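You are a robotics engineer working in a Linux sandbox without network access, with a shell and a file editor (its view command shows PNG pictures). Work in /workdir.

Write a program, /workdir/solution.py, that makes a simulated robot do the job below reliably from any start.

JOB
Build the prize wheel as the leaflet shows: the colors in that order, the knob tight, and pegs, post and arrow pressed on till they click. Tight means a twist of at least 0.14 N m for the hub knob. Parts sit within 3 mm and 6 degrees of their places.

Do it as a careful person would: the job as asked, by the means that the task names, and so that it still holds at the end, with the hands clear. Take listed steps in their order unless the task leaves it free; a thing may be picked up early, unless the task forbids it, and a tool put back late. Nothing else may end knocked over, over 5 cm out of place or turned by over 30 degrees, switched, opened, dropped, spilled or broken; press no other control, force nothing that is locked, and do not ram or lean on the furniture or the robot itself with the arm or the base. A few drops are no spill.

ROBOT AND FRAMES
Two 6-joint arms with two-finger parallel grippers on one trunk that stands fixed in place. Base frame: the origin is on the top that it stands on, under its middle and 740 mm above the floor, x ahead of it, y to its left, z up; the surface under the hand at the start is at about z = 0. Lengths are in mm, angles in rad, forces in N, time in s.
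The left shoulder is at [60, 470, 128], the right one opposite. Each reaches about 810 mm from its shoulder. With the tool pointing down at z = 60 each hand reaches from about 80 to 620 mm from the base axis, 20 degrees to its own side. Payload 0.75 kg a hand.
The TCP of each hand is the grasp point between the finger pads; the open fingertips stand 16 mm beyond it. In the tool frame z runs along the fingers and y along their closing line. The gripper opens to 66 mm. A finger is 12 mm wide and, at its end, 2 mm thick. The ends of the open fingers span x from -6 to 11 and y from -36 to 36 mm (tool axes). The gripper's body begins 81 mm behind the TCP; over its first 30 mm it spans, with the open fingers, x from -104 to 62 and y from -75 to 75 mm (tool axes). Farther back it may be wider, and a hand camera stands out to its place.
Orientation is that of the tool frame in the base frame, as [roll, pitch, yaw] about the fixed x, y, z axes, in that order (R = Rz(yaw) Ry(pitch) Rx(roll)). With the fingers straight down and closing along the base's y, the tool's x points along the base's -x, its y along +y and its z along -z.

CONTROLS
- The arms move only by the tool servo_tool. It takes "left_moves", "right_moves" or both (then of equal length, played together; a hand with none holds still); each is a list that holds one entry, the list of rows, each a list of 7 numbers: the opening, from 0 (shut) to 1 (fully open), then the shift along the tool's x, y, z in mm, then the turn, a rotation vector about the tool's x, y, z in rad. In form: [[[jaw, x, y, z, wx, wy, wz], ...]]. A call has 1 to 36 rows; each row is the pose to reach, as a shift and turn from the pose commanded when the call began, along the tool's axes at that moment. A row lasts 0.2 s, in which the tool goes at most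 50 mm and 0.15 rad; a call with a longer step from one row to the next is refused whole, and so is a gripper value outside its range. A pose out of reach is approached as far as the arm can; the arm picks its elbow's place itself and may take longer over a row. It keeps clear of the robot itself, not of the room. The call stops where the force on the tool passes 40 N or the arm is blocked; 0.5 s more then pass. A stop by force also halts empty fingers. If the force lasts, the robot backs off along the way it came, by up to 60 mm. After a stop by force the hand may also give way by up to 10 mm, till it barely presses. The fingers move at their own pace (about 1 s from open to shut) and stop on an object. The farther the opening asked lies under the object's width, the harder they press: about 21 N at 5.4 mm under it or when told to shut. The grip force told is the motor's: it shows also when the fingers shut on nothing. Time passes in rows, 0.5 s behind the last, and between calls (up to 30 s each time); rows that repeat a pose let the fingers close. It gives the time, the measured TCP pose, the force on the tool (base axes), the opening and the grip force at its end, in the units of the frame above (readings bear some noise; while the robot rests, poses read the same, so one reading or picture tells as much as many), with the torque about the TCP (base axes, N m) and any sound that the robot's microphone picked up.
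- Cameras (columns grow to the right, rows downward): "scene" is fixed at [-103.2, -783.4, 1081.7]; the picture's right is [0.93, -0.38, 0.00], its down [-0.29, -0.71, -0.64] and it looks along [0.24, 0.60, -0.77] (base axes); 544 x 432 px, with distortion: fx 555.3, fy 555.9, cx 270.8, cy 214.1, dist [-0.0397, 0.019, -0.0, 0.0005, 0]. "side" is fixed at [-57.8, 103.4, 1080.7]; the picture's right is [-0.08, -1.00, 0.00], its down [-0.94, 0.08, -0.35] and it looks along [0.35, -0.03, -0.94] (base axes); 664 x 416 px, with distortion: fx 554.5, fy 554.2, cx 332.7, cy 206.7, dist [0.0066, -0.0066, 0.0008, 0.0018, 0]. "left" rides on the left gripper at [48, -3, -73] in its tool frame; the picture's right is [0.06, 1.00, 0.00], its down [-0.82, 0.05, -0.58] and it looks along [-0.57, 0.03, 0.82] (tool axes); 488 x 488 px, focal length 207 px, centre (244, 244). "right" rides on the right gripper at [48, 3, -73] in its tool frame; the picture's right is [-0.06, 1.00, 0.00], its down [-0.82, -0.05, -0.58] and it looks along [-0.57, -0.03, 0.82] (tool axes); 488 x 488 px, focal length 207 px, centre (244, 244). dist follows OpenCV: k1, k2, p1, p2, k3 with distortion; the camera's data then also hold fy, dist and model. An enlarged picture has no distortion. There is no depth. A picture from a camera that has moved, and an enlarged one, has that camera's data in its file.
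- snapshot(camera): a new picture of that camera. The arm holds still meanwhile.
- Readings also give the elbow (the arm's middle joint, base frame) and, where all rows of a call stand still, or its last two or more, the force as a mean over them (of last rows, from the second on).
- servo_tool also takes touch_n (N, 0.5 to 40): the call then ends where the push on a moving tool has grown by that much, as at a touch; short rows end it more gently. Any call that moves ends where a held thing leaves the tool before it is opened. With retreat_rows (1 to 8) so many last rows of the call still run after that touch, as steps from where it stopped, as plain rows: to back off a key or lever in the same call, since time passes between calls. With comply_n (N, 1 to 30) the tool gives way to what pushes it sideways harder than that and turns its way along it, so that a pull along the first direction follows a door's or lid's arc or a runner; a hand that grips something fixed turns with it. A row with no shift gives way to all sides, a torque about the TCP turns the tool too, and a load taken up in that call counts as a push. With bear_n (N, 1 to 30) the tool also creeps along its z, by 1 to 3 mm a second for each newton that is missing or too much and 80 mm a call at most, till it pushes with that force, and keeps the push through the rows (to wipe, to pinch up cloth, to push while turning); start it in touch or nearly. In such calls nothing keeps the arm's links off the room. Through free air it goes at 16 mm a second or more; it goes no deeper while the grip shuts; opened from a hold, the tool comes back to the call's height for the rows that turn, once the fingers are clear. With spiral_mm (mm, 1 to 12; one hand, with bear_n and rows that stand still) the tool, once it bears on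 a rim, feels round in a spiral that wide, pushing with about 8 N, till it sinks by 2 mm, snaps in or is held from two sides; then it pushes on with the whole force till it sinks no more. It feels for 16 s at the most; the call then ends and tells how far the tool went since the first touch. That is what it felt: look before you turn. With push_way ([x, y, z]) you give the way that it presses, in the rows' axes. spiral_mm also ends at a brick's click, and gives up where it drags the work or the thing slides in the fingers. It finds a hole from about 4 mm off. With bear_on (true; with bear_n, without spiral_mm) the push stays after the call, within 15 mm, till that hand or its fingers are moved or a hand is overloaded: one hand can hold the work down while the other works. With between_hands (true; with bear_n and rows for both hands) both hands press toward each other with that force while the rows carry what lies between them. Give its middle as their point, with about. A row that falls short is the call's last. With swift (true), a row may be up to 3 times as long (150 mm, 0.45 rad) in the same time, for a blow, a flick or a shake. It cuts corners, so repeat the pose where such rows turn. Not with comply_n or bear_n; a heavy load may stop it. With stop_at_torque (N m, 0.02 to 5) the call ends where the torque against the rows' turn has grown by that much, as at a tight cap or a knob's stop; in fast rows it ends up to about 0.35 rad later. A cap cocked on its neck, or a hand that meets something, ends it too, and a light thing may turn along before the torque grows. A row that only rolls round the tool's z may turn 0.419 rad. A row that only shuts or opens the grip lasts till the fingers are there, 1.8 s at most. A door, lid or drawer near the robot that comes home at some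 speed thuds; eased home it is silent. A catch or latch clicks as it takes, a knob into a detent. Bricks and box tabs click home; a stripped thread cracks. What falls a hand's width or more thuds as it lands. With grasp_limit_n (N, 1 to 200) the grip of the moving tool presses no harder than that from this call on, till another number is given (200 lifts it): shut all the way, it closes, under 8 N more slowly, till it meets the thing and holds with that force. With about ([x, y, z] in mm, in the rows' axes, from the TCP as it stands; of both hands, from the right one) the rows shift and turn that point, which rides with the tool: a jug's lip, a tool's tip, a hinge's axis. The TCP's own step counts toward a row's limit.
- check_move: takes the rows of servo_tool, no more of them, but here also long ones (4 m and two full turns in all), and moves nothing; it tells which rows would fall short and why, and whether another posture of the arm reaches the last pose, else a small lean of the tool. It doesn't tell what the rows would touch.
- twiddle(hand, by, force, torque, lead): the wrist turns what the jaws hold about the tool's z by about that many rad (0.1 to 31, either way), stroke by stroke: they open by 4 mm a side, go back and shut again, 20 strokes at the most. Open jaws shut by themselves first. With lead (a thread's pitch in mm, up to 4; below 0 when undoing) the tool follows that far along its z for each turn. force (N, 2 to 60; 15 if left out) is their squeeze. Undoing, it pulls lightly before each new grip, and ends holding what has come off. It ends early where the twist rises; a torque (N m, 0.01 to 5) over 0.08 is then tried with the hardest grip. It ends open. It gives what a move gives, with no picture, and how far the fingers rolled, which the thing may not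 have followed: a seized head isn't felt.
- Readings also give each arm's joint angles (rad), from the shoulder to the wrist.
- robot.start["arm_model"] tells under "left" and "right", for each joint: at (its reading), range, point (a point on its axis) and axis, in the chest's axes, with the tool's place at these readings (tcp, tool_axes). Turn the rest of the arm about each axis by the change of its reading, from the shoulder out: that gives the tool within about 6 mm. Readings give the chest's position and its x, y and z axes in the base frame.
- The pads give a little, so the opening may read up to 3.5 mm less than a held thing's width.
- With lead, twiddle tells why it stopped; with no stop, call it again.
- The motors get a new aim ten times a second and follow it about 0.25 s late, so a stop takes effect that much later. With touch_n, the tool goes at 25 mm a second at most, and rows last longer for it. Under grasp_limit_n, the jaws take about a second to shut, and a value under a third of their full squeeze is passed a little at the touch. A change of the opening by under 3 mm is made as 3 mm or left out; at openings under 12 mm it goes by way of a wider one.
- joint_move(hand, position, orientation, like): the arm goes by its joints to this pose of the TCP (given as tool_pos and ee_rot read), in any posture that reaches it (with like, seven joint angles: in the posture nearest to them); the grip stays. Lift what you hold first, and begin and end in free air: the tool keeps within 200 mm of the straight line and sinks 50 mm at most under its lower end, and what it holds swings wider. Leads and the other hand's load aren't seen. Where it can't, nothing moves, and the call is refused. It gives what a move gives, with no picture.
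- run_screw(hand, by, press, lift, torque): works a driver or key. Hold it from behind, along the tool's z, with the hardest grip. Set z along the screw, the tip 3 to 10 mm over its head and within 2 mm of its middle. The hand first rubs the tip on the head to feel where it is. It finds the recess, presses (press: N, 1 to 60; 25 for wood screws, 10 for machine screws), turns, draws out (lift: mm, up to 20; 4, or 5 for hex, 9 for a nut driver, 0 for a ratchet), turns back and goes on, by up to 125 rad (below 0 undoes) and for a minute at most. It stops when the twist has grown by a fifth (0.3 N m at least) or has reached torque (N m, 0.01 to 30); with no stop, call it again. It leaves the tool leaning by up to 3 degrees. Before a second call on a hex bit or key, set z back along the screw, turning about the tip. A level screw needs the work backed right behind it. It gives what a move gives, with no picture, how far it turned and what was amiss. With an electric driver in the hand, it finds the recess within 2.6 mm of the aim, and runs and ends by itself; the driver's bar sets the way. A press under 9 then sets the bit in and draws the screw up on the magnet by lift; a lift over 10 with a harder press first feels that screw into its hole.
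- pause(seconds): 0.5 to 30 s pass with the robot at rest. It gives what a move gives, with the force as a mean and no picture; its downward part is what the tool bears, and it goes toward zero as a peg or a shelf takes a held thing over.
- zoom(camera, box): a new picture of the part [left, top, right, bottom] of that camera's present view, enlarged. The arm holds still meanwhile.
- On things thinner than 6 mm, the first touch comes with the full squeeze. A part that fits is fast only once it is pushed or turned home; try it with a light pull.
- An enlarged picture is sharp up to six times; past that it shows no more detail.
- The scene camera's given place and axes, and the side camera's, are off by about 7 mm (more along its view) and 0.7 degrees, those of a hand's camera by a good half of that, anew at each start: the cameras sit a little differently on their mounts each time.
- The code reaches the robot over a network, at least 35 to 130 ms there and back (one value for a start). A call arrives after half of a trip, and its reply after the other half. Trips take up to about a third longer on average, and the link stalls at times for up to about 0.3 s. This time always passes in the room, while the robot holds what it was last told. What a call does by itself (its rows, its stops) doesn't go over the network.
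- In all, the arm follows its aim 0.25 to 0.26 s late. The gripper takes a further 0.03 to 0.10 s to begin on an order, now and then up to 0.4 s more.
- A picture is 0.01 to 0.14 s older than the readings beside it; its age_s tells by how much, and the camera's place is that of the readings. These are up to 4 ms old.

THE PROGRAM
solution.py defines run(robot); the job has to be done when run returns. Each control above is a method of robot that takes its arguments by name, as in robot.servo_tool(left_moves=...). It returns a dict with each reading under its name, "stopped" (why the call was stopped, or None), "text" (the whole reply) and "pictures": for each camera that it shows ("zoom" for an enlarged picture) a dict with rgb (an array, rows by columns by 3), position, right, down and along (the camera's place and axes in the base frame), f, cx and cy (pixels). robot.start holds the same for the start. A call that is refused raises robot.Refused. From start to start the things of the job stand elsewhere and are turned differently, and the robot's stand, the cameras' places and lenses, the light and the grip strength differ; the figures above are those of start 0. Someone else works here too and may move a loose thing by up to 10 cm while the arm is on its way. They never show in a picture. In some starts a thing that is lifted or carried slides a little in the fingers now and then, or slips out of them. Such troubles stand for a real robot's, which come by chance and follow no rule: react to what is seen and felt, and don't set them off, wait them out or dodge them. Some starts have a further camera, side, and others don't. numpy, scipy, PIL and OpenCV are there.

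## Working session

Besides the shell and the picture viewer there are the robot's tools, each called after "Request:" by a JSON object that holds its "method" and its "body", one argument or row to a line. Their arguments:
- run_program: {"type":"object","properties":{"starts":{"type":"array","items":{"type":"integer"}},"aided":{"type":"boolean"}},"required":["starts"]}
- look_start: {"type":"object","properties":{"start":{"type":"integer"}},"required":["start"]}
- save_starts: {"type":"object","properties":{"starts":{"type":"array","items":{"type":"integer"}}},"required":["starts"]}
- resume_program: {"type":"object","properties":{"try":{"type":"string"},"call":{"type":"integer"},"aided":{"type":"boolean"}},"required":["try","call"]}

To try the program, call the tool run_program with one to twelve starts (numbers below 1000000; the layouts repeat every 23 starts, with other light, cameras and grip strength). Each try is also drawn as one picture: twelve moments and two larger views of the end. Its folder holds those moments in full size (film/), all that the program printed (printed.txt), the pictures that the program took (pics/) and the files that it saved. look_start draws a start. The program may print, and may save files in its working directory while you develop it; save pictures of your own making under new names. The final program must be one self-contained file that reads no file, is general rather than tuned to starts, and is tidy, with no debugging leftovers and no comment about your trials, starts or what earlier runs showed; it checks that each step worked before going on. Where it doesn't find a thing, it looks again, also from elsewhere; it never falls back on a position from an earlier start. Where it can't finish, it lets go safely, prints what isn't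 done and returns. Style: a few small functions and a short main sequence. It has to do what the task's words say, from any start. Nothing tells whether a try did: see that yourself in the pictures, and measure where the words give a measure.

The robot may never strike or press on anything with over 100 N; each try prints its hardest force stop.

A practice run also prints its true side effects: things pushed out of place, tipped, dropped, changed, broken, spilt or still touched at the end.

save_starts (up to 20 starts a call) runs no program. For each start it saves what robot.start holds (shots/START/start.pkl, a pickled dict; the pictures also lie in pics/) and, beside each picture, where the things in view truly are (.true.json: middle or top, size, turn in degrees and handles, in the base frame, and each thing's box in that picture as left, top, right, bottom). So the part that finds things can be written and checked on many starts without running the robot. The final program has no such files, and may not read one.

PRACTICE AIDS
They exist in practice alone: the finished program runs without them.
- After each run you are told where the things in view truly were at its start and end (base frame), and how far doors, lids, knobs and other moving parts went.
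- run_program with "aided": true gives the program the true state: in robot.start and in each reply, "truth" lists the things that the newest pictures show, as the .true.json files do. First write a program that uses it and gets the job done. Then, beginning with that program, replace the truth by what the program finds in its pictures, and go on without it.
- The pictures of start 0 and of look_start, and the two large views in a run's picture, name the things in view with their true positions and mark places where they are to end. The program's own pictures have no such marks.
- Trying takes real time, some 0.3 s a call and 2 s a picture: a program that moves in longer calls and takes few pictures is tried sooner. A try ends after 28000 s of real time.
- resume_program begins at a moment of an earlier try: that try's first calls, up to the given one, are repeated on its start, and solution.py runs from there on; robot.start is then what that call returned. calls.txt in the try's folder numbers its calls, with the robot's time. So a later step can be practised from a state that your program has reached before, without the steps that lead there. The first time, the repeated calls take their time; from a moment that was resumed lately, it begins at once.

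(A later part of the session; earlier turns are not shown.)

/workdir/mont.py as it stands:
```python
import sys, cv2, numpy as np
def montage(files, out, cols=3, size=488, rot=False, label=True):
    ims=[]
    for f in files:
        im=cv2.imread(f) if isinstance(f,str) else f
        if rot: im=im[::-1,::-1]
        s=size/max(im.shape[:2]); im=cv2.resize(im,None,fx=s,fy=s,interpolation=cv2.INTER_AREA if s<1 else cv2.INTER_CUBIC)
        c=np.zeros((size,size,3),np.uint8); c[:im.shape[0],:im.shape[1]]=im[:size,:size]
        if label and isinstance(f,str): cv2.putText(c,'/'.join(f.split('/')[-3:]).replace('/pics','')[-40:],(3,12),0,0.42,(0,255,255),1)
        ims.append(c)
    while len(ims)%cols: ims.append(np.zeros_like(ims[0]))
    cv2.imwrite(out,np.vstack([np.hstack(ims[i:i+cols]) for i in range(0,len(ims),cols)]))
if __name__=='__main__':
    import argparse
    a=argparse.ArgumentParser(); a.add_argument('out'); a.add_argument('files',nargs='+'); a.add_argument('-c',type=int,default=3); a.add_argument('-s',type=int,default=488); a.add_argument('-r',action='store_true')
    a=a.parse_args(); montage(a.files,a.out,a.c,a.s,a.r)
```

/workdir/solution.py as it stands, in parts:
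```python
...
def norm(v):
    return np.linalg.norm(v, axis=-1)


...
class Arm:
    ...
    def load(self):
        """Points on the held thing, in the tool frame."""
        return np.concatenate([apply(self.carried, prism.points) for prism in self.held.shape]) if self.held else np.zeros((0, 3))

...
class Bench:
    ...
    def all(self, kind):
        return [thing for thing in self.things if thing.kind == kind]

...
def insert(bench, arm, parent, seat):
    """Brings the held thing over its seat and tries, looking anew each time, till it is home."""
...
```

Request:
{"method": "run_program", "body": {
  "starts": [129,138,139,140,141,142,143,144,145,146,147,148],
  "aided": false
}}

```text
start 129: the program ran to its end; ended at 1796 s after 1128 calls; force stops 0; side effects: none; picture: runs/057_start129/film.png
truly, at the start (base frame, mm): wheel base middle [317.0, 55.0, 37.0], turned -95.0 degrees; thrust bearing middle [451.0, 207.0, 6.0], turned -135.0 degrees; prize wheel disc middle [404.0, 367.0, 15.0], turned -78.0 degrees; red wedge middle [99.0, -162.0, 7.0], turned 76.0 degrees; blue wedge middle [387.0, -130.0, 7.0], turned 177.0 degrees; yellow wedge middle [545.0, -236.0, 7.0], turned -98.0 degrees; purple wedge middle [224.0, -177.0, 7.0], turned -58.0 degrees; orange wedge middle [126.0, -337.0, 7.0], turned 128.0 degrees; green wedge middle [255.0, -306.0, 7.0], turned -1.0 degrees; wheel peg middle [295.0, -182.0, 7.0], turned -98.0 degrees; wheel peg middle [144.0, 240.0, 7.0], turned 168.0 degrees; wheel peg middle [386.0, -264.0, 7.0], turned 152.0 degrees; wheel peg middle [468.0, -18.0, 7.0], turned 142.0 degrees; wheel peg middle [121.0, 60.0, 7.0], turned 149.0 degrees; wheel peg middle [367.0, -336.0, 7.0], turned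 81.0 degrees; hub knob middle [41.0, 336.0, 11.0], turned -94.0 degrees
truly, at the end (base frame, mm): wheel base middle [317.0, 56.0, 37.0], turned -95.0 degrees; thrust bearing middle [320.0, 93.0, 24.0], turned -148.0 degrees; prize wheel disc middle [320.0, 93.0, 45.0], turned -93.0 degrees; red wedge middle [261.0, 95.0, 44.0], turned -94.0 degrees; blue wedge middle [288.0, 43.0, 44.0], turned -33.0 degrees; yellow wedge middle [347.0, 40.0, 44.0], turned 27.0 degrees; purple wedge middle [379.0, 89.0, 44.0], turned 87.0 degrees; orange wedge middle [352.0, 143.0, 44.0], turned 147.0 degrees; green wedge middle [293.0, 145.0, 44.0], turned -153.0 degrees; wheel peg middle [241.0, 144.0, 53.0], turned -149.0 degrees; wheel peg middle [325.0, 187.0, 53.0], turned 70.0 degrees; wheel peg middle [316.0, -1.0, 53.0], turned -64.0 degrees; wheel peg middle [237.0, 50.0, 53.0], turned 161.0 degrees; wheel peg middle [404.0, 136.0, 53.0], turned 23.0 degrees; wheel peg middle [399.0, 42.0, 53.0], turned -66.0 degrees; hub knob middle [320.0, 93.0, 72.0], turned -16.0 degrees
trouble with the blue wedge: the blue wedge is not on its seat
trouble with the blue wedge: the fingers missed the blue wedge

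start 138: the program ran to its end; ended at 2084 s after 1137 calls; force stops 0; side effects: none; picture: runs/057_start138/film.png
truly, at the start (base frame, mm): wheel base middle [324.0, 51.0, 37.0], turned -95.0 degrees; thrust bearing middle [53.0, 115.0, 6.0], turned -16.0 degrees; prize wheel disc middle [381.0, 354.0, 15.0], turned -94.0 degrees; red wedge middle [137.0, -272.0, 7.0], turned 130.0 degrees; blue wedge middle [369.0, -173.0, 7.0], turned 117.0 degrees; yellow wedge middle [282.0, -290.0, 7.0], turned 101.0 degrees; purple wedge middle [434.0, -289.0, 7.0], turned -62.0 degrees; orange wedge middle [476.0, -113.0, 7.0], turned -95.0 degrees; green wedge middle [130.0, -76.0, 7.0], turned 77.0 degrees; wheel peg middle [195.0, 186.0, 7.0], turned 112.0 degrees; wheel peg middle [123.0, 103.0, 7.0], turned 83.0 degrees; wheel peg middle [486.0, -13.0, 7.0], turned 56.0 degrees; wheel peg middle [366.0, 213.0, 7.0], turned 80.0 degrees; wheel peg middle [520.0, 87.0, 7.0], turned -51.0 degrees; wheel peg middle [491.0, 35.0, 7.0], turned 142.0 degrees; hub knob middle [117.0, 287.0, 11.0], turned -166.0 degrees
truly, at the end (base frame, mm): wheel base middle [324.0, 51.0, 37.0], turned -95.0 degrees; thrust bearing middle [328.0, 88.0, 24.0], turned -2.0 degrees; prize wheel disc middle [328.0, 88.0, 45.0], turned -155.0 degrees; red wedge middle [269.0, 93.0, 44.0], turned -94.0 degrees; blue wedge middle [294.0, 40.0, 44.0], turned -34.0 degrees; yellow wedge middle [353.0, 35.0, 44.0], turned 25.0 degrees; purple wedge middle [386.0, 84.0, 44.0], turned 85.0 degrees; orange wedge middle [361.0, 137.0, 44.0], turned 146.0 degrees; green wedge middle [302.0, 142.0, 44.0], turned -154.0 degrees; wheel peg middle [250.0, 141.0, 53.0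], turned 142.0 degrees; wheel peg middle [243.0, 48.0, 53.0], turned -155.0 degrees; wheel peg middle [320.0, -5.0, 53.0], turned -78.0 degrees; wheel peg middle [413.0, 128.0, 53.0], turned 56.0 degrees; wheel peg middle [335.0, 182.0, 53.0], turned 42.0 degrees; wheel peg middle [405.0, 35.0, 53.0], turned -78.0 degrees; hub knob middle [328.0, 88.0, 72.0], turned -167.0 degrees
trouble with the purple wedge: the purple wedge is not on its seat

start 139: the program ran to its end; ended at 1842 s after 1084 calls; force stops 0; side effects: none; picture: runs/057_start139/film.png
truly, at the start (base frame, mm): wheel base middle [345.0, 32.0, 37.0], turned -91.0 degrees; thrust bearing middle [57.0, 272.0, 6.0], turned -15.0 degrees; prize wheel disc middle [378.0, 338.0, 15.0], turned 83.0 degrees; red wedge middle [105.0, -328.0, 7.0], turned -76.0 degrees; blue wedge middle [436.0, -163.0, 7.0], turned -22.0 degrees; yellow wedge middle [347.0, -343.0, 7.0], turned 12.0 degrees; purple wedge middle [564.0, -231.0, 7.0], turned -43.0 degrees; orange wedge middle [312.0, -171.0, 7.0], turned 165.0 degrees; green wedge middle [87.0, -124.0, 7.0], turned 174.0 degrees; wheel peg middle [500.0, 29.0, 7.0], turned -65.0 degrees; wheel peg middle [196.0, 110.0, 7.0], turned -6.0 degrees; wheel peg middle [231.0, 241.0, 7.0], turned 60.0 degrees; wheel peg middle [152.0, 235.0, 7.0], turned 144.0 degrees; wheel peg middle [280.0, 199.0, 7.0], turned -10.0 degrees; wheel peg middle [165.0, -128.0, 7.0], turned -9.0 degrees; hub knob middle [229.0, 371.0, 11.0], turned -89.0 degrees
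truly, at the end (base frame, mm): wheel base middle [345.0, 32.0, 37.0], turned -91.0 degrees; thrust bearing middle [345.0, 70.0, 24.0], turned 20.0 degrees; prize wheel disc middle [345.0, 70.0, 45.0], turned 26.0 degrees; red wedge middle [286.0, 74.0, 44.0], turned -94.0 degrees; blue wedge middle [312.0, 20.0, 44.0], turned -34.0 degrees; yellow wedge middle [372.0, 16.0, 44.0], turned 26.0 degrees; purple wedge middle [405.0, 65.0, 44.0], turned 86.0 degrees; orange wedge middle [378.0, 120.0, 44.0], turned 146.0 degrees; green wedge middle [319.0, 123.0, 44.0], turned -154.0 degrees; wheel peg middle [429.0, 112.0, 53.0], turned 25.0 degrees; wheel peg middle [261.0, 28.0, 53.0], turned -169.0 degrees; wheel peg middle [267.0, 122.0, 54.0], turned 176.0 degrees; wheel peg middle [351.0, 164.0, 53.0], turned 57.0 degrees; wheel peg middle [339.0, -24.0, 53.0], turned -78.0 degrees; wheel peg middle [423.0, 18.0, 53.0], turned -63.0 degrees; hub knob middle [345.0, 70.0, 72.0], turned -136.0 degrees

start 140: the program ran to its end; ended at 2038 s after 1087 calls; force stops 0; side effects: none; picture: runs/057_start140/film.png
truly, at the start (base frame, mm): wheel base middle [336.0, 87.0, 37.0], turned -85.0 degrees; thrust bearing middle [203.0, 122.0, 6.0], turned 19.0 degrees; prize wheel disc middle [365.0, 391.0, 15.0], turned -92.0 degrees; red wedge middle [329.0, -147.0, 7.0], turned 7.0 degrees; blue wedge middle [494.0, -205.0, 7.0], turned -89.0 degrees; yellow wedge middle [119.0, -138.0, 7.0], turned 68.0 degrees; purple wedge middle [44.0, -294.0, 7.0], turned 102.0 degrees; orange wedge middle [283.0, -252.0, 7.0], turned -131.0 degrees; green wedge middle [512.0, -361.0, 7.0], turned 67.0 degrees; wheel peg middle [203.0, 419.0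, 7.0], turned 32.0 degrees; wheel peg middle [145.0, 147.0, 7.0], turned 92.0 degrees; wheel peg middle [485.0, -20.0, 7.0], turned 93.0 degrees; wheel peg middle [183.0, 73.0, 7.0], turned 15.0 degrees; wheel peg middle [483.0, 35.0, 7.0], turned -110.0 degrees; wheel peg middle [249.0, -142.0, 7.0], turned 133.0 degrees; hub knob middle [197.0, 257.0, 11.0], turned -77.0 degrees
truly, at the end (base frame, mm): wheel base middle [336.0, 87.0, 37.0], turned -85.0 degrees; thrust bearing middle [333.0, 124.0, 24.0], turned 41.0 degrees; prize wheel disc middle [333.0, 125.0, 45.0], turned -142.0 degrees; red wedge middle [274.0, 117.0, 44.0], turned -82.0 degrees; blue wedge middle [310.0, 70.0, 44.0], turned -22.0 degrees; yellow wedge middle [368.0, 78.0, 44.0], turned 38.0 degrees; purple wedge middle [391.0, 132.0, 44.0], turned 98.0 degrees; orange wedge middle [355.0, 179.0, 44.0], turned 158.0 degrees; green wedge middle [297.0, 171.0, 44.0], turned -142.0 degrees; wheel peg middle [246.0, 160.0, 53.0], turned 173.0 degrees; wheel peg middle [320.0, 218.0, 53.0], turned 65.0 degrees; wheel peg middle [419.0, 89.0, 53.0], turned 73.0 degrees; wheel peg middle [407.0, 182.0, 53.0], turned 52.0 degrees; wheel peg middle [258.0, 67.0, 53.0], turned -143.0 degrees; wheel peg middle [345.0, 31.0, 53.0], turned -51.0 degrees; hub knob middle [333.0, 124.0, 72.0], turned -97.0 degrees
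trouble with the peg: the peg does not click

start 141: the program ran to its end; ended at 1963 s after 999 calls; force stops 0; side effects: none; picture: runs/057_start141/film.png
truly, at the start (base frame, mm): wheel base middle [362.0, -25.0, 37.0], turned -90.0 degrees; thrust bearing middle [328.0, 406.0, 6.0], turned 52.0 degrees; prize wheel disc middle [394.0, 250.0, 15.0], turned -87.0 degrees; red wedge middle [321.0, -483.0, 7.0], turned -174.0 degrees; blue wedge middle [433.0, -243.0, 7.0], turned -7.0 degrees; yellow wedge middle [324.0, -225.0, 7.0], turned -171.0 degrees; purple wedge middle [58.0, -177.0, 7.0], turned -63.0 degrees; orange wedge middle [382.0, -363.0, 7.0], turned 169.0 degrees; green wedge middle [144.0, -358.0, 7.0], turned 169.0 degrees; wheel peg middle [223.0, -1.0, 7.0], turned -166.0 degrees; wheel peg middle [294.0, -315.0, 7.0], turned 127.0 degrees; wheel peg middle [152.0, 18.0, 7.0], turned -58.0 degrees; wheel peg middle [96.0, -38.0, 7.0], turned 102.0 degrees; wheel peg middle [170.0, -226.0, 7.0], turned -96.0 degrees; wheel peg middle [123.0, -90.0, 7.0], turned -60.0 degrees; hub knob middle [225.0, 60.0, 11.0], turned -148.0 degrees
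truly, at the end (base frame, mm): wheel base middle [362.0, -25.0, 37.0], turned -90.0 degrees; thrust bearing middle [361.0, 12.0, 24.0], turned -125.0 degrees; prize wheel disc middle [362.0, 12.0, 45.0], turned -146.0 degrees; red wedge middle [302.0, 8.0, 44.0], turned -87.0 degrees; blue wedge middle [336.0, -41.0, 44.0], turned -26.0 degrees; yellow wedge middle [395.0, -37.0, 44.0], turned 34.0 degrees; purple wedge middle [421.0, 16.0, 44.0], turned 94.0 degrees; orange wedge middle [388.0, 66.0, 44.0], turned 154.0 degrees; green wedge middle [328.0, 62.0, 44.0], turned -146.0 degrees; wheel peg middle [439.0, 65.0, 53.0], turned 66.0 degrees; wheel peg middle [369.0, -81.0, 53.0], turned -47.0 degrees; wheel peg middle [446.0, -28.0, 53.0], turned -87.0 degrees; wheel peg middle [277.0, 53.0, 53.0], turned 169.0 degrees; wheel peg middle [355.0, 106.0, 53.0], turned 45.0 degrees; wheel peg middle [284.0, -40.0, 53.0], turned -133.0 degrees; hub knob middle [362.0, 12.0, 72.0], turned 165.0 degrees

start 142: the program ran to its end; ended at 1758 s after 1067 calls; force stops 0; side effects: none; picture: runs/057_start142/film.png
truly, at the start (base frame, mm): wheel base middle [340.0, 47.0, 37.0], turned -90.0 degrees; thrust bearing middle [114.0, 198.0, 6.0], turned -34.0 degrees; prize wheel disc middle [481.0, 421.0, 15.0], turned -63.0 degrees; red wedge middle [126.0, -304.0, 7.0], turned 180.0 degrees; blue wedge middle [415.0, -174.0, 7.0], turned -135.0 degrees; yellow wedge middle [83.0, -79.0, 7.0], turned 93.0 degrees; purple wedge middle [252.0, -341.0, 7.0], turned -177.0 degrees; orange wedge middle [291.0, -191.0, 7.0], turned -87.0 degrees; green wedge middle [542.0, -285.0, 7.0], turned -135.0 degrees; wheel peg middle [308.0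, 404.0, 7.0], turned -43.0 degrees; wheel peg middle [269.0, 283.0, 7.0], turned -106.0 degrees; wheel peg middle [181.0, -10.0, 7.0], turned -32.0 degrees; wheel peg middle [341.0, -118.0, 7.0], turned -75.0 degrees; wheel peg middle [235.0, 223.0, 7.0], turned 86.0 degrees; wheel peg middle [227.0, 1.0, 7.0], turned -83.0 degrees; hub knob middle [94.0, 276.0, 11.0], turned -82.0 degrees
truly, at the end (base frame, mm): wheel base middle [340.0, 47.0, 37.0], turned -90.0 degrees; thrust bearing middle [340.0, 85.0, 24.0], turned -11.0 degrees; prize wheel disc middle [340.0, 85.0, 45.0], turned -90.0 degrees; red wedge middle [280.0, 85.0, 44.0], turned -90.0 degrees; blue wedge middle [310.0, 33.0, 44.0], turned -30.0 degrees; yellow wedge middle [369.0, 33.0, 44.0], turned 30.0 degrees; purple wedge middle [399.0, 85.0, 44.0], turned 90.0 degrees; orange wedge middle [369.0, 136.0, 44.0], turned 150.0 degrees; green wedge middle [310.0, 136.0, 44.0], turned -150.0 degrees; wheel peg middle [258.0, 38.0, 53.0], turned -149.0 degrees; wheel peg middle [340.0, 179.0, 53.0], turned 61.0 degrees; wheel peg middle [340.0, -9.0, 53.0], turned -59.0 degrees; wheel peg middle [421.0, 37.0, 53.0], turned -75.0 degrees; wheel peg middle [259.0, 132.0, 53.0], turned 149.0 degrees; wheel peg middle [421.0, 131.0, 53.0], turned 56.0 degrees; hub knob middle [340.0, 85.0, 72.0], turned -55.0 degrees

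start 143: the program ran to its end; ended at 1806 s after 1045 calls; force stops 0; side effects: none; picture: runs/057_start143/film.png
truly, at the start (base frame, mm): wheel base middle [318.0, -68.0, 37.0], turned -88.0 degrees; thrust bearing middle [173.0, -69.0, 6.0], turned 4.0 degrees; prize wheel disc middle [384.0, 229.0, 15.0], turned -102.0 degrees; red wedge middle [252.0, -436.0, 7.0], turned 72.0 degrees; blue wedge middle [86.0, -266.0, 7.0], turned -101.0 degrees; yellow wedge middle [167.0, -203.0, 7.0], turned -93.0 degrees; purple wedge middle [352.0, -380.0, 7.0], turned -71.0 degrees; orange wedge middle [260.0, -264.0, 7.0], turned -120.0 degrees; green wedge middle [349.0, -256.0, 7.0], turned -89.0 degrees; wheel peg middle [174.0, -116.0, 7.0], turned 76.0 degrees; wheel peg middle [159.0, -24.0, 7.0], turned -104.0 degrees; wheel peg middle [201.0, 166.0, 7.0], turned 72.0 degrees; wheel peg middle [488.0, -125.0, 7.0], turned -147.0 degrees; wheel peg middle [154.0, 49.0, 7.0], turned 179.0 degrees; wheel peg middle [486.0, -332.0, 7.0], turned 93.0 degrees; hub knob middle [83.0, 338.0, 11.0], turned 153.0 degrees
truly, at the end (base frame, mm): wheel base middle [318.0, -68.0, 37.0], turned -88.0 degrees; thrust bearing middle [316.0, -31.0, 24.0], turned -20.0 degrees; prize wheel disc middle [316.0, -30.0, 45.0], turned 153.0 degrees; red wedge middle [257.0, -34.0, 44.0], turned -87.0 degrees; blue wedge middle [290.0, -84.0, 44.0], turned -27.0 degrees; yellow wedge middle [349.0, -80.0, 44.0], turned 33.0 degrees; purple wedge middle [376.0, -28.0, 44.0], turned 93.0 degrees; orange wedge middle [344.0, 22.0, 44.0], turned 153.0 degrees; green wedge middle [284.0, 19.0, 44.0], turned -147.0 degrees; wheel peg middle [400.0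, -73.0, 53.0], turned -39.0 degrees; wheel peg middle [395.0, 21.0, 53.0], turned 46.0 degrees; wheel peg middle [312.0, 63.0, 53.0], turned 77.0 degrees; wheel peg middle [233.0, 12.0, 53.0], turned 143.0 degrees; wheel peg middle [238.0, -82.0, 53.0], turned -162.0 degrees; wheel peg middle [321.0, -124.0, 53.0], turned -39.0 degrees; hub knob middle [316.0, -30.0, 72.0], turned -144.0 degrees

start 144: the program ran to its end; ended at 1657 s after 921 calls; force stops 0; side effects: none; picture: runs/057_start144/film.png
truly, at the start (base frame, mm): wheel base middle [339.0, 66.0, 37.0], turned -95.0 degrees; thrust bearing middle [76.0, 315.0, 6.0], turned -163.0 degrees; prize wheel disc middle [459.0, 439.0, 15.0], turned -89.0 degrees; red wedge middle [177.0, -309.0, 7.0], turned 90.0 degrees; blue wedge middle [477.0, -39.0, 7.0], turned 95.0 degrees; yellow wedge middle [501.0, -270.0, 7.0], turned -55.0 degrees; purple wedge middle [176.0, -86.0, 7.0], turned 8.0 degrees; orange wedge middle [301.0, -228.0, 7.0], turned -173.0 degrees; green wedge middle [326.0, -380.0, 7.0], turned -91.0 degrees; wheel peg middle [197.0, 25.0, 7.0], turned -60.0 degrees; wheel peg middle [172.0, -13.0, 7.0], turned -2.0 degrees; wheel peg middle [407.0, -111.0, 7.0], turned -105.0 degrees; wheel peg middle [157.0, 113.0, 7.0], turned -146.0 degrees; wheel peg middle [327.0, 247.0, 7.0], turned -48.0 degrees; wheel peg middle [482.0, 122.0, 7.0], turned 89.0 degrees; hub knob middle [176.0, 176.0, 11.0], turned 126.0 degrees
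truly, at the end (base frame, mm): wheel base middle [338.0, 66.0, 37.0], turned -95.0 degrees; thrust bearing middle [341.0, 104.0, 24.0], turned -116.0 degrees; prize wheel disc middle [341.0, 104.0, 45.0], turned -153.0 degrees; red wedge middle [282.0, 107.0, 44.0], turned -92.0 degrees; blue wedge middle [309.0, 54.0, 44.0], turned -33.0 degrees; yellow wedge middle [368.0, 51.0, 44.0], turned 27.0 degrees; purple wedge middle [400.0, 101.0, 44.0], turned 87.0 degrees; orange wedge middle [373.0, 154.0, 44.0], turned 148.0 degrees; green wedge middle [314.0, 158.0, 44.0], turned -153.0 degrees; wheel peg middle [337.0, 10.0, 53.0], turned -58.0 degrees; wheel peg middle [425.0, 147.0, 53.0], turned 26.0 degrees; wheel peg middle [420.0, 53.0, 53.0], turned -61.0 degrees; wheel peg middle [257.0, 61.0, 53.0], turned -167.0 degrees; wheel peg middle [346.0, 198.0, 53.0], turned 70.0 degrees; wheel peg middle [262.0, 155.0, 53.0], turned 178.0 degrees; hub knob middle [341.0, 104.0, 72.0], turned 165.0 degrees

start 145: the program ran to its end; ended at 1921 s after 1002 calls; force stops 0; side effects: none; picture: runs/057_start145/film.png
truly, at the start (base frame, mm): wheel base middle [340.0, -53.0, 37.0], turned -90.0 degrees; thrust bearing middle [96.0, 205.0, 6.0], turned -39.0 degrees; prize wheel disc middle [365.0, 256.0, 15.0], turned -92.0 degrees; red wedge middle [320.0, -404.0, 7.0], turned 29.0 degrees; blue wedge middle [478.0, -255.0, 7.0], turned -13.0 degrees; yellow wedge middle [273.0, -501.0, 7.0], turned 172.0 degrees; purple wedge middle [341.0, -262.0, 7.0], turned 23.0 degrees; orange wedge middle [487.0, -150.0, 7.0], turned -117.0 degrees; green wedge middle [200.0, -246.0, 7.0], turned 152.0 degrees; wheel peg middle [401.0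, 107.0, 7.0], turned -105.0 degrees; wheel peg middle [147.0, 117.0, 7.0], turned 19.0 degrees; wheel peg middle [201.0, -114.0, 7.0], turned -41.0 degrees; wheel peg middle [460.0, -35.0, 7.0], turned -168.0 degrees; wheel peg middle [507.0, -70.0, 7.0], turned -39.0 degrees; wheel peg middle [116.0, -352.0, 7.0], turned 101.0 degrees; hub knob middle [475.0, 49.0, 11.0], turned -86.0 degrees
truly, at the end (base frame, mm): wheel base middle [340.0, -53.0, 37.0], turned -90.0 degrees; thrust bearing middle [340.0, -16.0, 24.0], turned -120.0 degrees; prize wheel disc middle [340.0, -15.0, 45.0], turned -153.0 degrees; red wedge middle [280.0, -12.0, 44.0], turned -93.0 degrees; blue wedge middle [307.0, -65.0, 44.0], turned -33.0 degrees; yellow wedge middle [366.0, -69.0, 44.0], turned 27.0 degrees; purple wedge middle [399.0, -18.0, 44.0], turned 87.0 degrees; orange wedge middle [373.0, 34.0, 44.0], turned 147.0 degrees; green wedge middle [313.0, 38.0, 44.0], turned -153.0 degrees; wheel peg middle [418.0, -67.0, 53.0], turned -64.0 degrees; wheel peg middle [345.0, 78.0, 53.0], turned 71.0 degrees; wheel peg middle [256.0, -58.0, 53.0], turned -172.0 degrees; wheel peg middle [424.0, 27.0, 53.0], turned 25.0 degrees; wheel peg middle [334.0, -109.0, 53.0], turned -76.0 degrees; wheel peg middle [261.0, 36.0, 53.0], turned 176.0 degrees; hub knob middle [340.0, -15.0, 72.0], turned -97.0 degrees

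start 146: the program ran to its end; ended at 1647 s after 980 calls; force stops 0; side effects: none; picture: runs/057_start146/film.png
truly, at the start (base frame, mm): wheel base middle [387.0, -14.0, 37.0], turned 88.0 degrees; thrust bearing middle [95.0, 52.0, 6.0], turned 6.0 degrees; prize wheel disc middle [368.0, 235.0, 15.0], turned -89.0 degrees; red wedge middle [236.0, -316.0, 7.0], turned -102.0 degrees; blue wedge middle [378.0, -220.0, 7.0], turned -178.0 degrees; yellow wedge middle [124.0, -62.0, 7.0], turned 160.0 degrees; purple wedge middle [444.0, -409.0, 7.0], turned 131.0 degrees; orange wedge middle [100.0, -243.0, 7.0], turned 157.0 degrees; green wedge middle [321.0, -376.0, 7.0], turned -89.0 degrees; wheel peg middle [233.0, 125.0, 7.0], turned 44.0 degrees; wheel peg middle [289.0, -212.0, 7.0], turned 108.0 degrees; wheel peg middle [402.0, -297.0, 7.0], turned 157.0 degrees; wheel peg middle [246.0, -187.0, 7.0], turned -90.0 degrees; wheel peg middle [219.0, -62.0, 7.0], turned 97.0 degrees; wheel peg middle [471.0, -280.0, 7.0], turned 13.0 degrees; hub knob middle [181.0, 60.0, 11.0], turned 101.0 degrees
truly, at the end (base frame, mm): wheel base middle [387.0, -14.0, 37.0], turned 88.0 degrees; thrust bearing middle [385.0, -51.0, 24.0], turned 37.0 degrees; prize wheel disc middle [385.0, -51.0, 45.0], turned 33.0 degrees; red wedge middle [444.0, -49.0, 44.0], turned 93.0 degrees; blue wedge middle [412.0, 1.0, 44.0], turned 153.0 degrees; yellow wedge middle [353.0, -1.0, 44.0], turned -147.0 degrees; purple wedge middle [326.0, -55.0, 44.0], turned -87.0 degrees; orange wedge middle [357.0, -104.0, 44.0], turned -28.0 degrees; green wedge middle [417.0, -102.0, 44.0], turned 32.0 degrees; wheel peg middle [381.0, 43.0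, 53.0], turned 62.0 degrees; wheel peg middle [302.0, -8.0, 53.0], turned -178.0 degrees; wheel peg middle [390.0, -145.0, 53.0], turned -56.0 degrees; wheel peg middle [464.0, 0.0, 53.0], turned 57.0 degrees; wheel peg middle [306.0, -102.0, 53.0], turned -164.0 degrees; wheel peg middle [469.0, -94.0, 53.0], turned -41.0 degrees; hub knob middle [385.0, -51.0, 72.0], turned 92.0 degrees

start 147: the program ran to its end; ended at 1749 s after 1100 calls; force stops 0; side effects: none; picture: runs/057_start147/film.png
truly, at the start (base frame, mm): wheel base middle [341.0, 24.0, 37.0], turned -67.0 degrees; thrust bearing middle [141.0, 247.0, 6.0], turned 38.0 degrees; prize wheel disc middle [325.0, 314.0, 15.0], turned -95.0 degrees; red wedge middle [74.0, -327.0, 7.0], turned 45.0 degrees; blue wedge middle [5.0, -173.0, 7.0], turned -22.0 degrees; yellow wedge middle [218.0, -199.0, 7.0], turned -86.0 degrees; purple wedge middle [172.0, -31.0, 7.0], turned -92.0 degrees; orange wedge middle [236.0, -400.0, 7.0], turned -154.0 degrees; green wedge middle [378.0, -253.0, 7.0], turned 14.0 degrees; wheel peg middle [288.0, -213.0, 7.0], turned 65.0 degrees; wheel peg middle [352.0, -176.0, 7.0], turned -80.0 degrees; wheel peg middle [12.0, 226.0, 7.0], turned -164.0 degrees; wheel peg middle [99.0, 19.0, 7.0], turned -52.0 degrees; wheel peg middle [282.0, -326.0, 7.0], turned 168.0 degrees; wheel peg middle [172.0, 126.0, 7.0], turned 0.0 degrees; hub knob middle [129.0, 78.0, 11.0], turned -118.0 degrees
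truly, at the end (base frame, mm): wheel base middle [341.0, 24.0, 37.0], turned -67.0 degrees; thrust bearing middle [326.0, 59.0, 24.0], turned 62.0 degrees; prize wheel disc middle [326.0, 59.0, 45.0], turned -128.0 degrees; red wedge middle [271.0, 37.0, 44.0], turned -68.0 degrees; blue wedge middle [318.0, 0.0, 44.0], turned -8.0 degrees; yellow wedge middle [373.0, 23.0, 44.0], turned 52.0 degrees; purple wedge middle [381.0, 82.0, 44.0], turned 112.0 degrees; orange wedge middle [334.0, 118.0, 44.0], turned 172.0 degrees; green wedge middle [279.0, 95.0, 44.0], turned -128.0 degrees; wheel peg middle [268.0, -15.0, 53.0], turned -164.0 degrees; wheel peg middle [419.0, 46.0, 53.0], turned -84.0 degrees; wheel peg middle [233.0, 72.0, 53.0], turned 174.0 degrees; wheel peg middle [384.0, 133.0, 53.0], turned 66.0 degrees; wheel peg middle [362.0, -28.0, 53.0], turned -27.0 degrees; wheel peg middle [291.0, 146.0, 53.0], turned 67.0 degrees; hub knob middle [326.0, 59.0, 72.0], turned -82.0 degrees

start 148: the program ran to its end; ended at 1831 s after 1094 calls; force stops 0; side effects: none; picture: runs/057_start148/film.png
truly, at the start (base frame, mm): wheel base middle [340.0, -53.0, 37.0], turned -90.0 degrees; thrust bearing middle [251.0, 411.0, 6.0], turned 55.0 degrees; prize wheel disc middle [448.0, 329.0, 15.0], turned 13.0 degrees; red wedge middle [336.0, -230.0, 7.0], turned 16.0 degrees; blue wedge middle [476.0, -53.0, 7.0], turned -84.0 degrees; yellow wedge middle [37.0, -340.0, 7.0], turned 167.0 degrees; purple wedge middle [461.0, -275.0, 7.0], turned 14.0 degrees; orange wedge middle [589.0, -322.0, 7.0], turned -140.0 degrees; green wedge middle [59.0, -131.0, 7.0], turned 91.0 degrees; wheel peg middle [137.0, -87.0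, 7.0], turned -112.0 degrees; wheel peg middle [118.0, 119.0, 7.0], turned -20.0 degrees; wheel peg middle [171.0, -34.0, 7.0], turned 80.0 degrees; wheel peg middle [293.0, 193.0, 7.0], turned -41.0 degrees; wheel peg middle [222.0, -27.0, 7.0], turned 132.0 degrees; wheel peg middle [180.0, 89.0, 7.0], turned -19.0 degrees; hub knob middle [267.0, 125.0, 11.0], turned 29.0 degrees
truly, at the end (base frame, mm): wheel base middle [340.0, -53.0, 37.0], turned -90.0 degrees; thrust bearing middle [340.0, -15.0, 24.0], turned -100.0 degrees; prize wheel disc middle [340.0, -15.0, 45.0], turned 28.0 degrees; red wedge middle [281.0, -13.0, 44.0], turned -92.0 degrees; blue wedge middle [308.0, -66.0, 44.0], turned -32.0 degrees; yellow wedge middle [367.0, -67.0, 44.0], turned 28.0 degrees; purple wedge middle [398.0, -18.0, 44.0], turned 88.0 degrees; orange wedge middle [371.0, 35.0, 44.0], turned 148.0 degrees; green wedge middle [312.0, 37.0, 44.0], turned -152.0 degrees; wheel peg middle [423.0, 29.0, 53.0], turned 41.0 degrees; wheel peg middle [343.0, 79.0, 53.0], turned 55.0 degrees; wheel peg middle [336.0, -109.0, 53.0], turned -45.0 degrees; wheel peg middle [257.0, -59.0, 53.0], turned -167.0 degrees; wheel peg middle [419.0, -65.0, 53.0], turned -52.0 degrees; wheel peg middle [260.0, 35.0, 53.0], turned 165.0 degrees; hub knob middle [340.0, -15.0, 72.0], turned -2.0 degrees
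```

```bash
cd /workdir/lab && python3 ends2.py 057 -3; cat ends2.py; grep -h . ../runs/057_*/printed.txt
```

```text
import sys,glob,cv2,os
sys.path.insert(0,'/workdir')
from mont import montage
ims=[]
k=int(sys.argv[2]) if len(sys.argv)>2 else -1
for d in sorted(glob.glob('/workdir/runs/%s_*'%sys.argv[1])):
    f=sorted(glob.glob(d+'/pics/*zoom.png'),key=lambda f:int(os.path.basename(f).split('_')[0]))[k]; im=cv2.resize(cv2.imread(f),(480,480))
    cv2.putText(im,d.split('_')[-1],(4,18),0,0.7,(255,0,0),2); ims.append(im)
montage(ims,'/workdir/tmp/a.png',4,480)
trouble with the blue wedge: the blue wedge is not on its seat
trouble with the blue wedge: the fingers missed the blue wedge
trouble with the purple wedge: the purple wedge is not on its seat
trouble with the peg: the peg does not click
```

View /workdir/tmp/a.png

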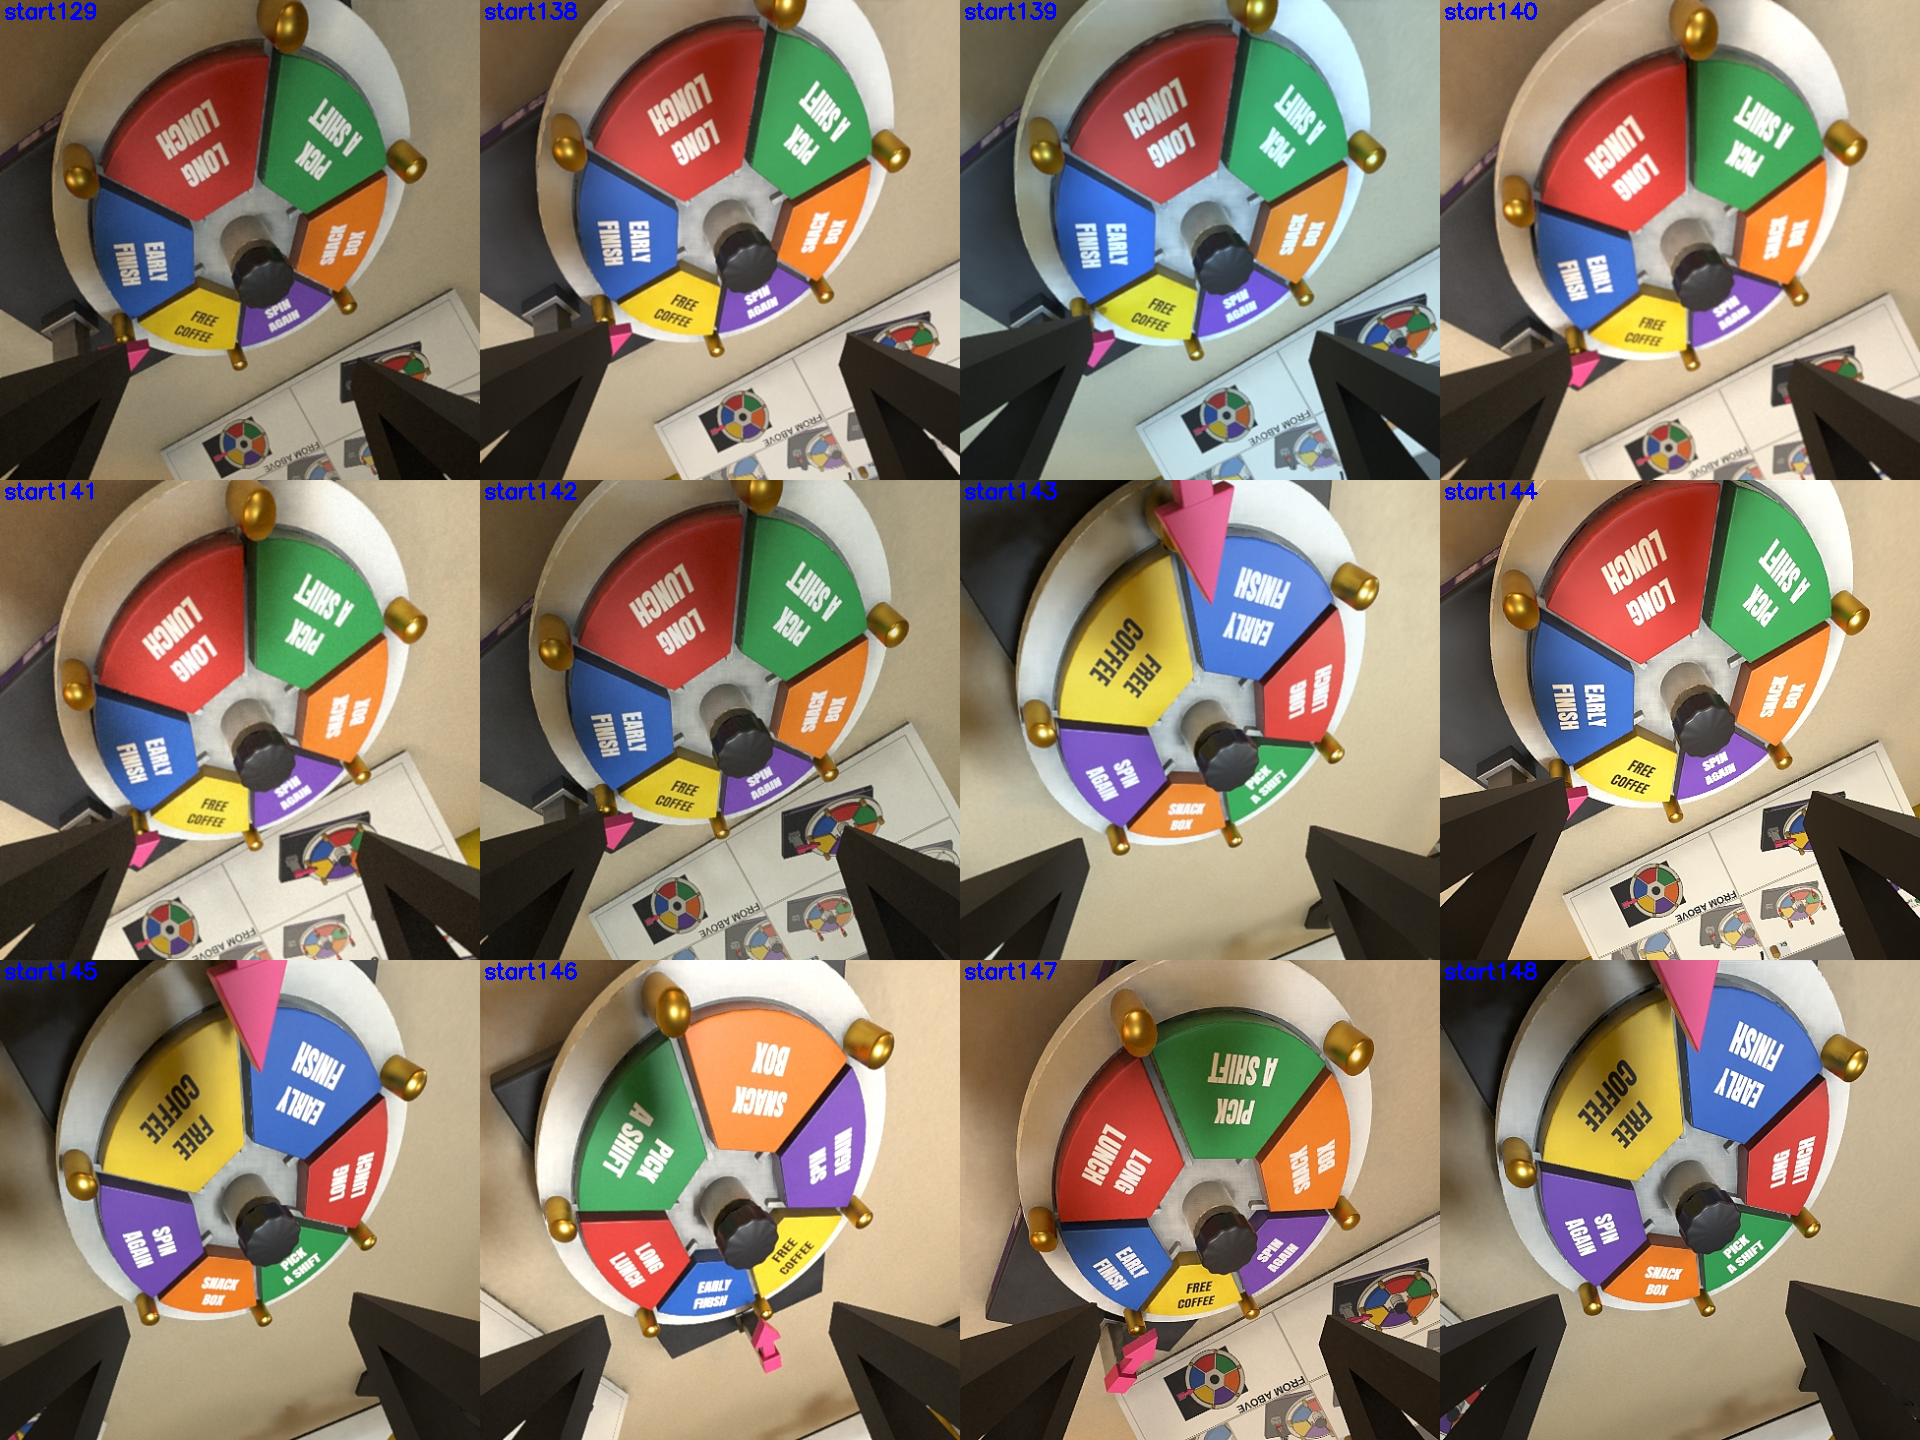

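```bash
cd /workdir && cmp solution.py runs/057_start148/solution.py && echo identical; grep -n "open(\|import \|pickle\|truth\|#D" solution.py; cat > lab/around.py <<'E'
import sys,glob,cv2,os,json,numpy as np
sys.path.insert(0,'/workdir')
from mont import montage
ims=[]
for run in ('129','138','140'):
    d='/workdir/runs/057_start'+run
    fs=sorted(glob.glob(d+'/pics/*zoom.png'),key=lambda f:int(os.path.basename(f).split('_')[0])); n=[int(os.path.basename(f).split('_')[0]) for f in fs]
    # a look-over is six pictures, each after a move; list where they begin
    F=[json.load(open(f[:-3]+'json')) for f in fs]
    starts=[k for k in range(1,len(fs)-5) if all(n[k+j+1]-n[k+j]<=4 for j in range(5)) and all(np.linalg.norm(np.subtract(F[k+j+1]['position'],F[k+j]['position']))>40 for j in range(4)) and all(F[k+j]['position'][2]>215 for j in range(6))]
    starts=[k for k in starts if k-1 not in starts]; print(run,[n[k] for k in starts])
    for k in starts[:-1]:
        for j in (-2,-1,0,1):
            im=cv2.resize(cv2.imread(fs[k+j]),(360,360)); cv2.putText(im,'%s:%d'%(run,n[k+j]),(4,18),0,0.7,(255,0,0),2); ims.append(im)
montage(ims,'/workdir/tmp/a.png',8,250)
E
python3 lab/around.py
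```

```text
identical
2:import itertools
4:import cv2
5:import numpy as np
6:from scipy import ndimage, optimize
7:from scipy.spatial.transform import Rotation
129 [441, 742, 1173]
138 [746, 786, 1184]
140 [716, 857, 1134]
```

View /workdir/tmp/a.png

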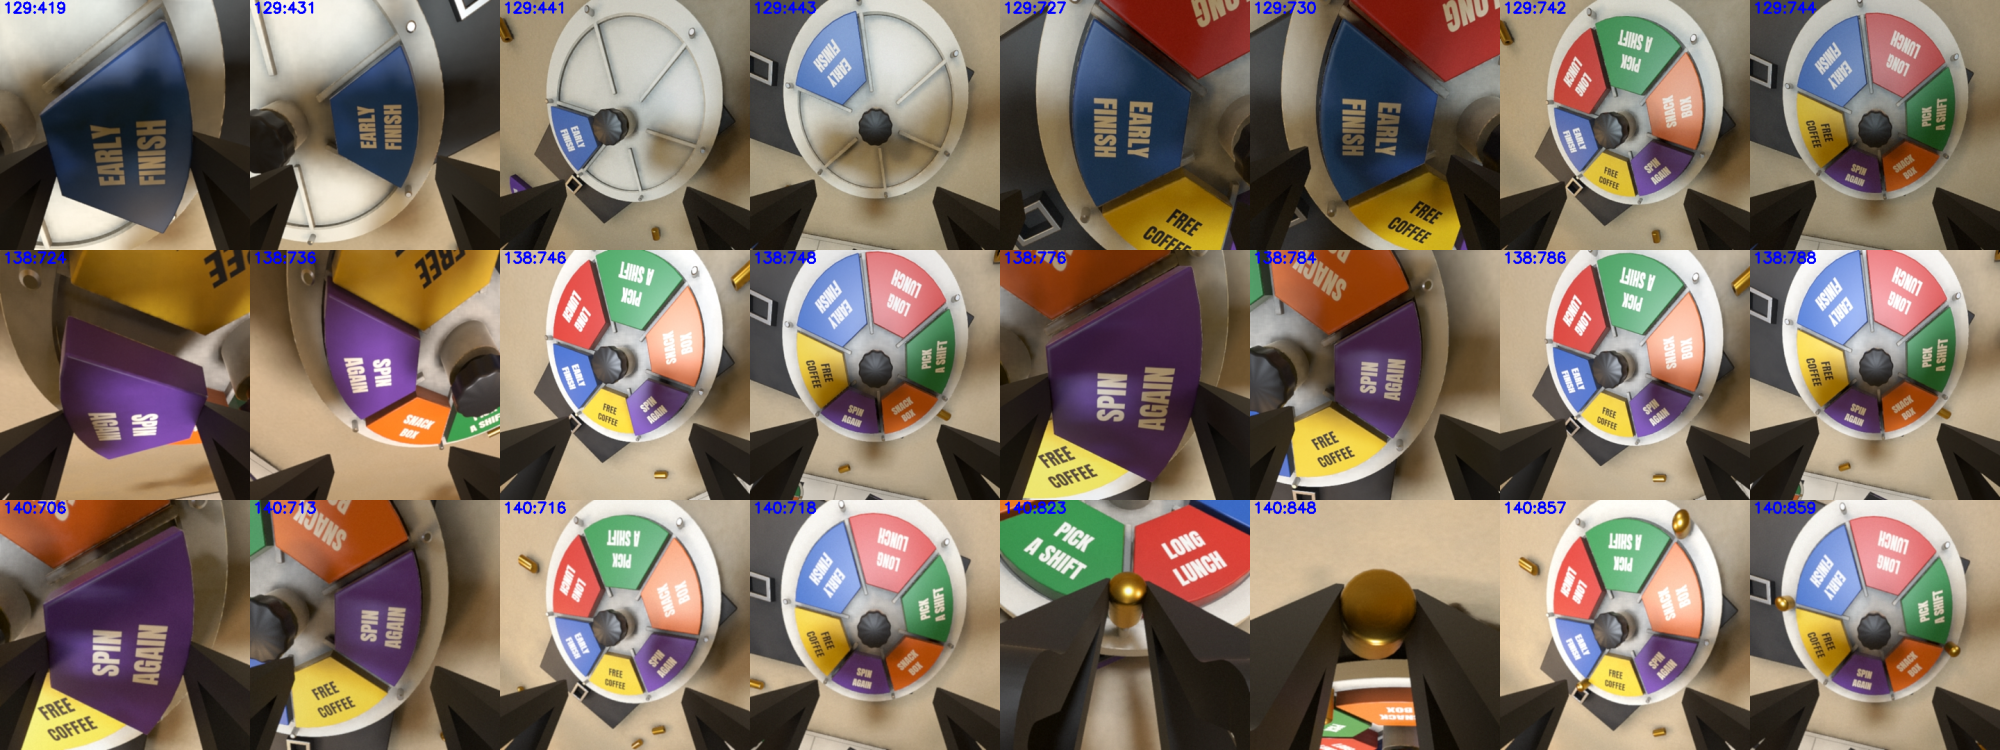

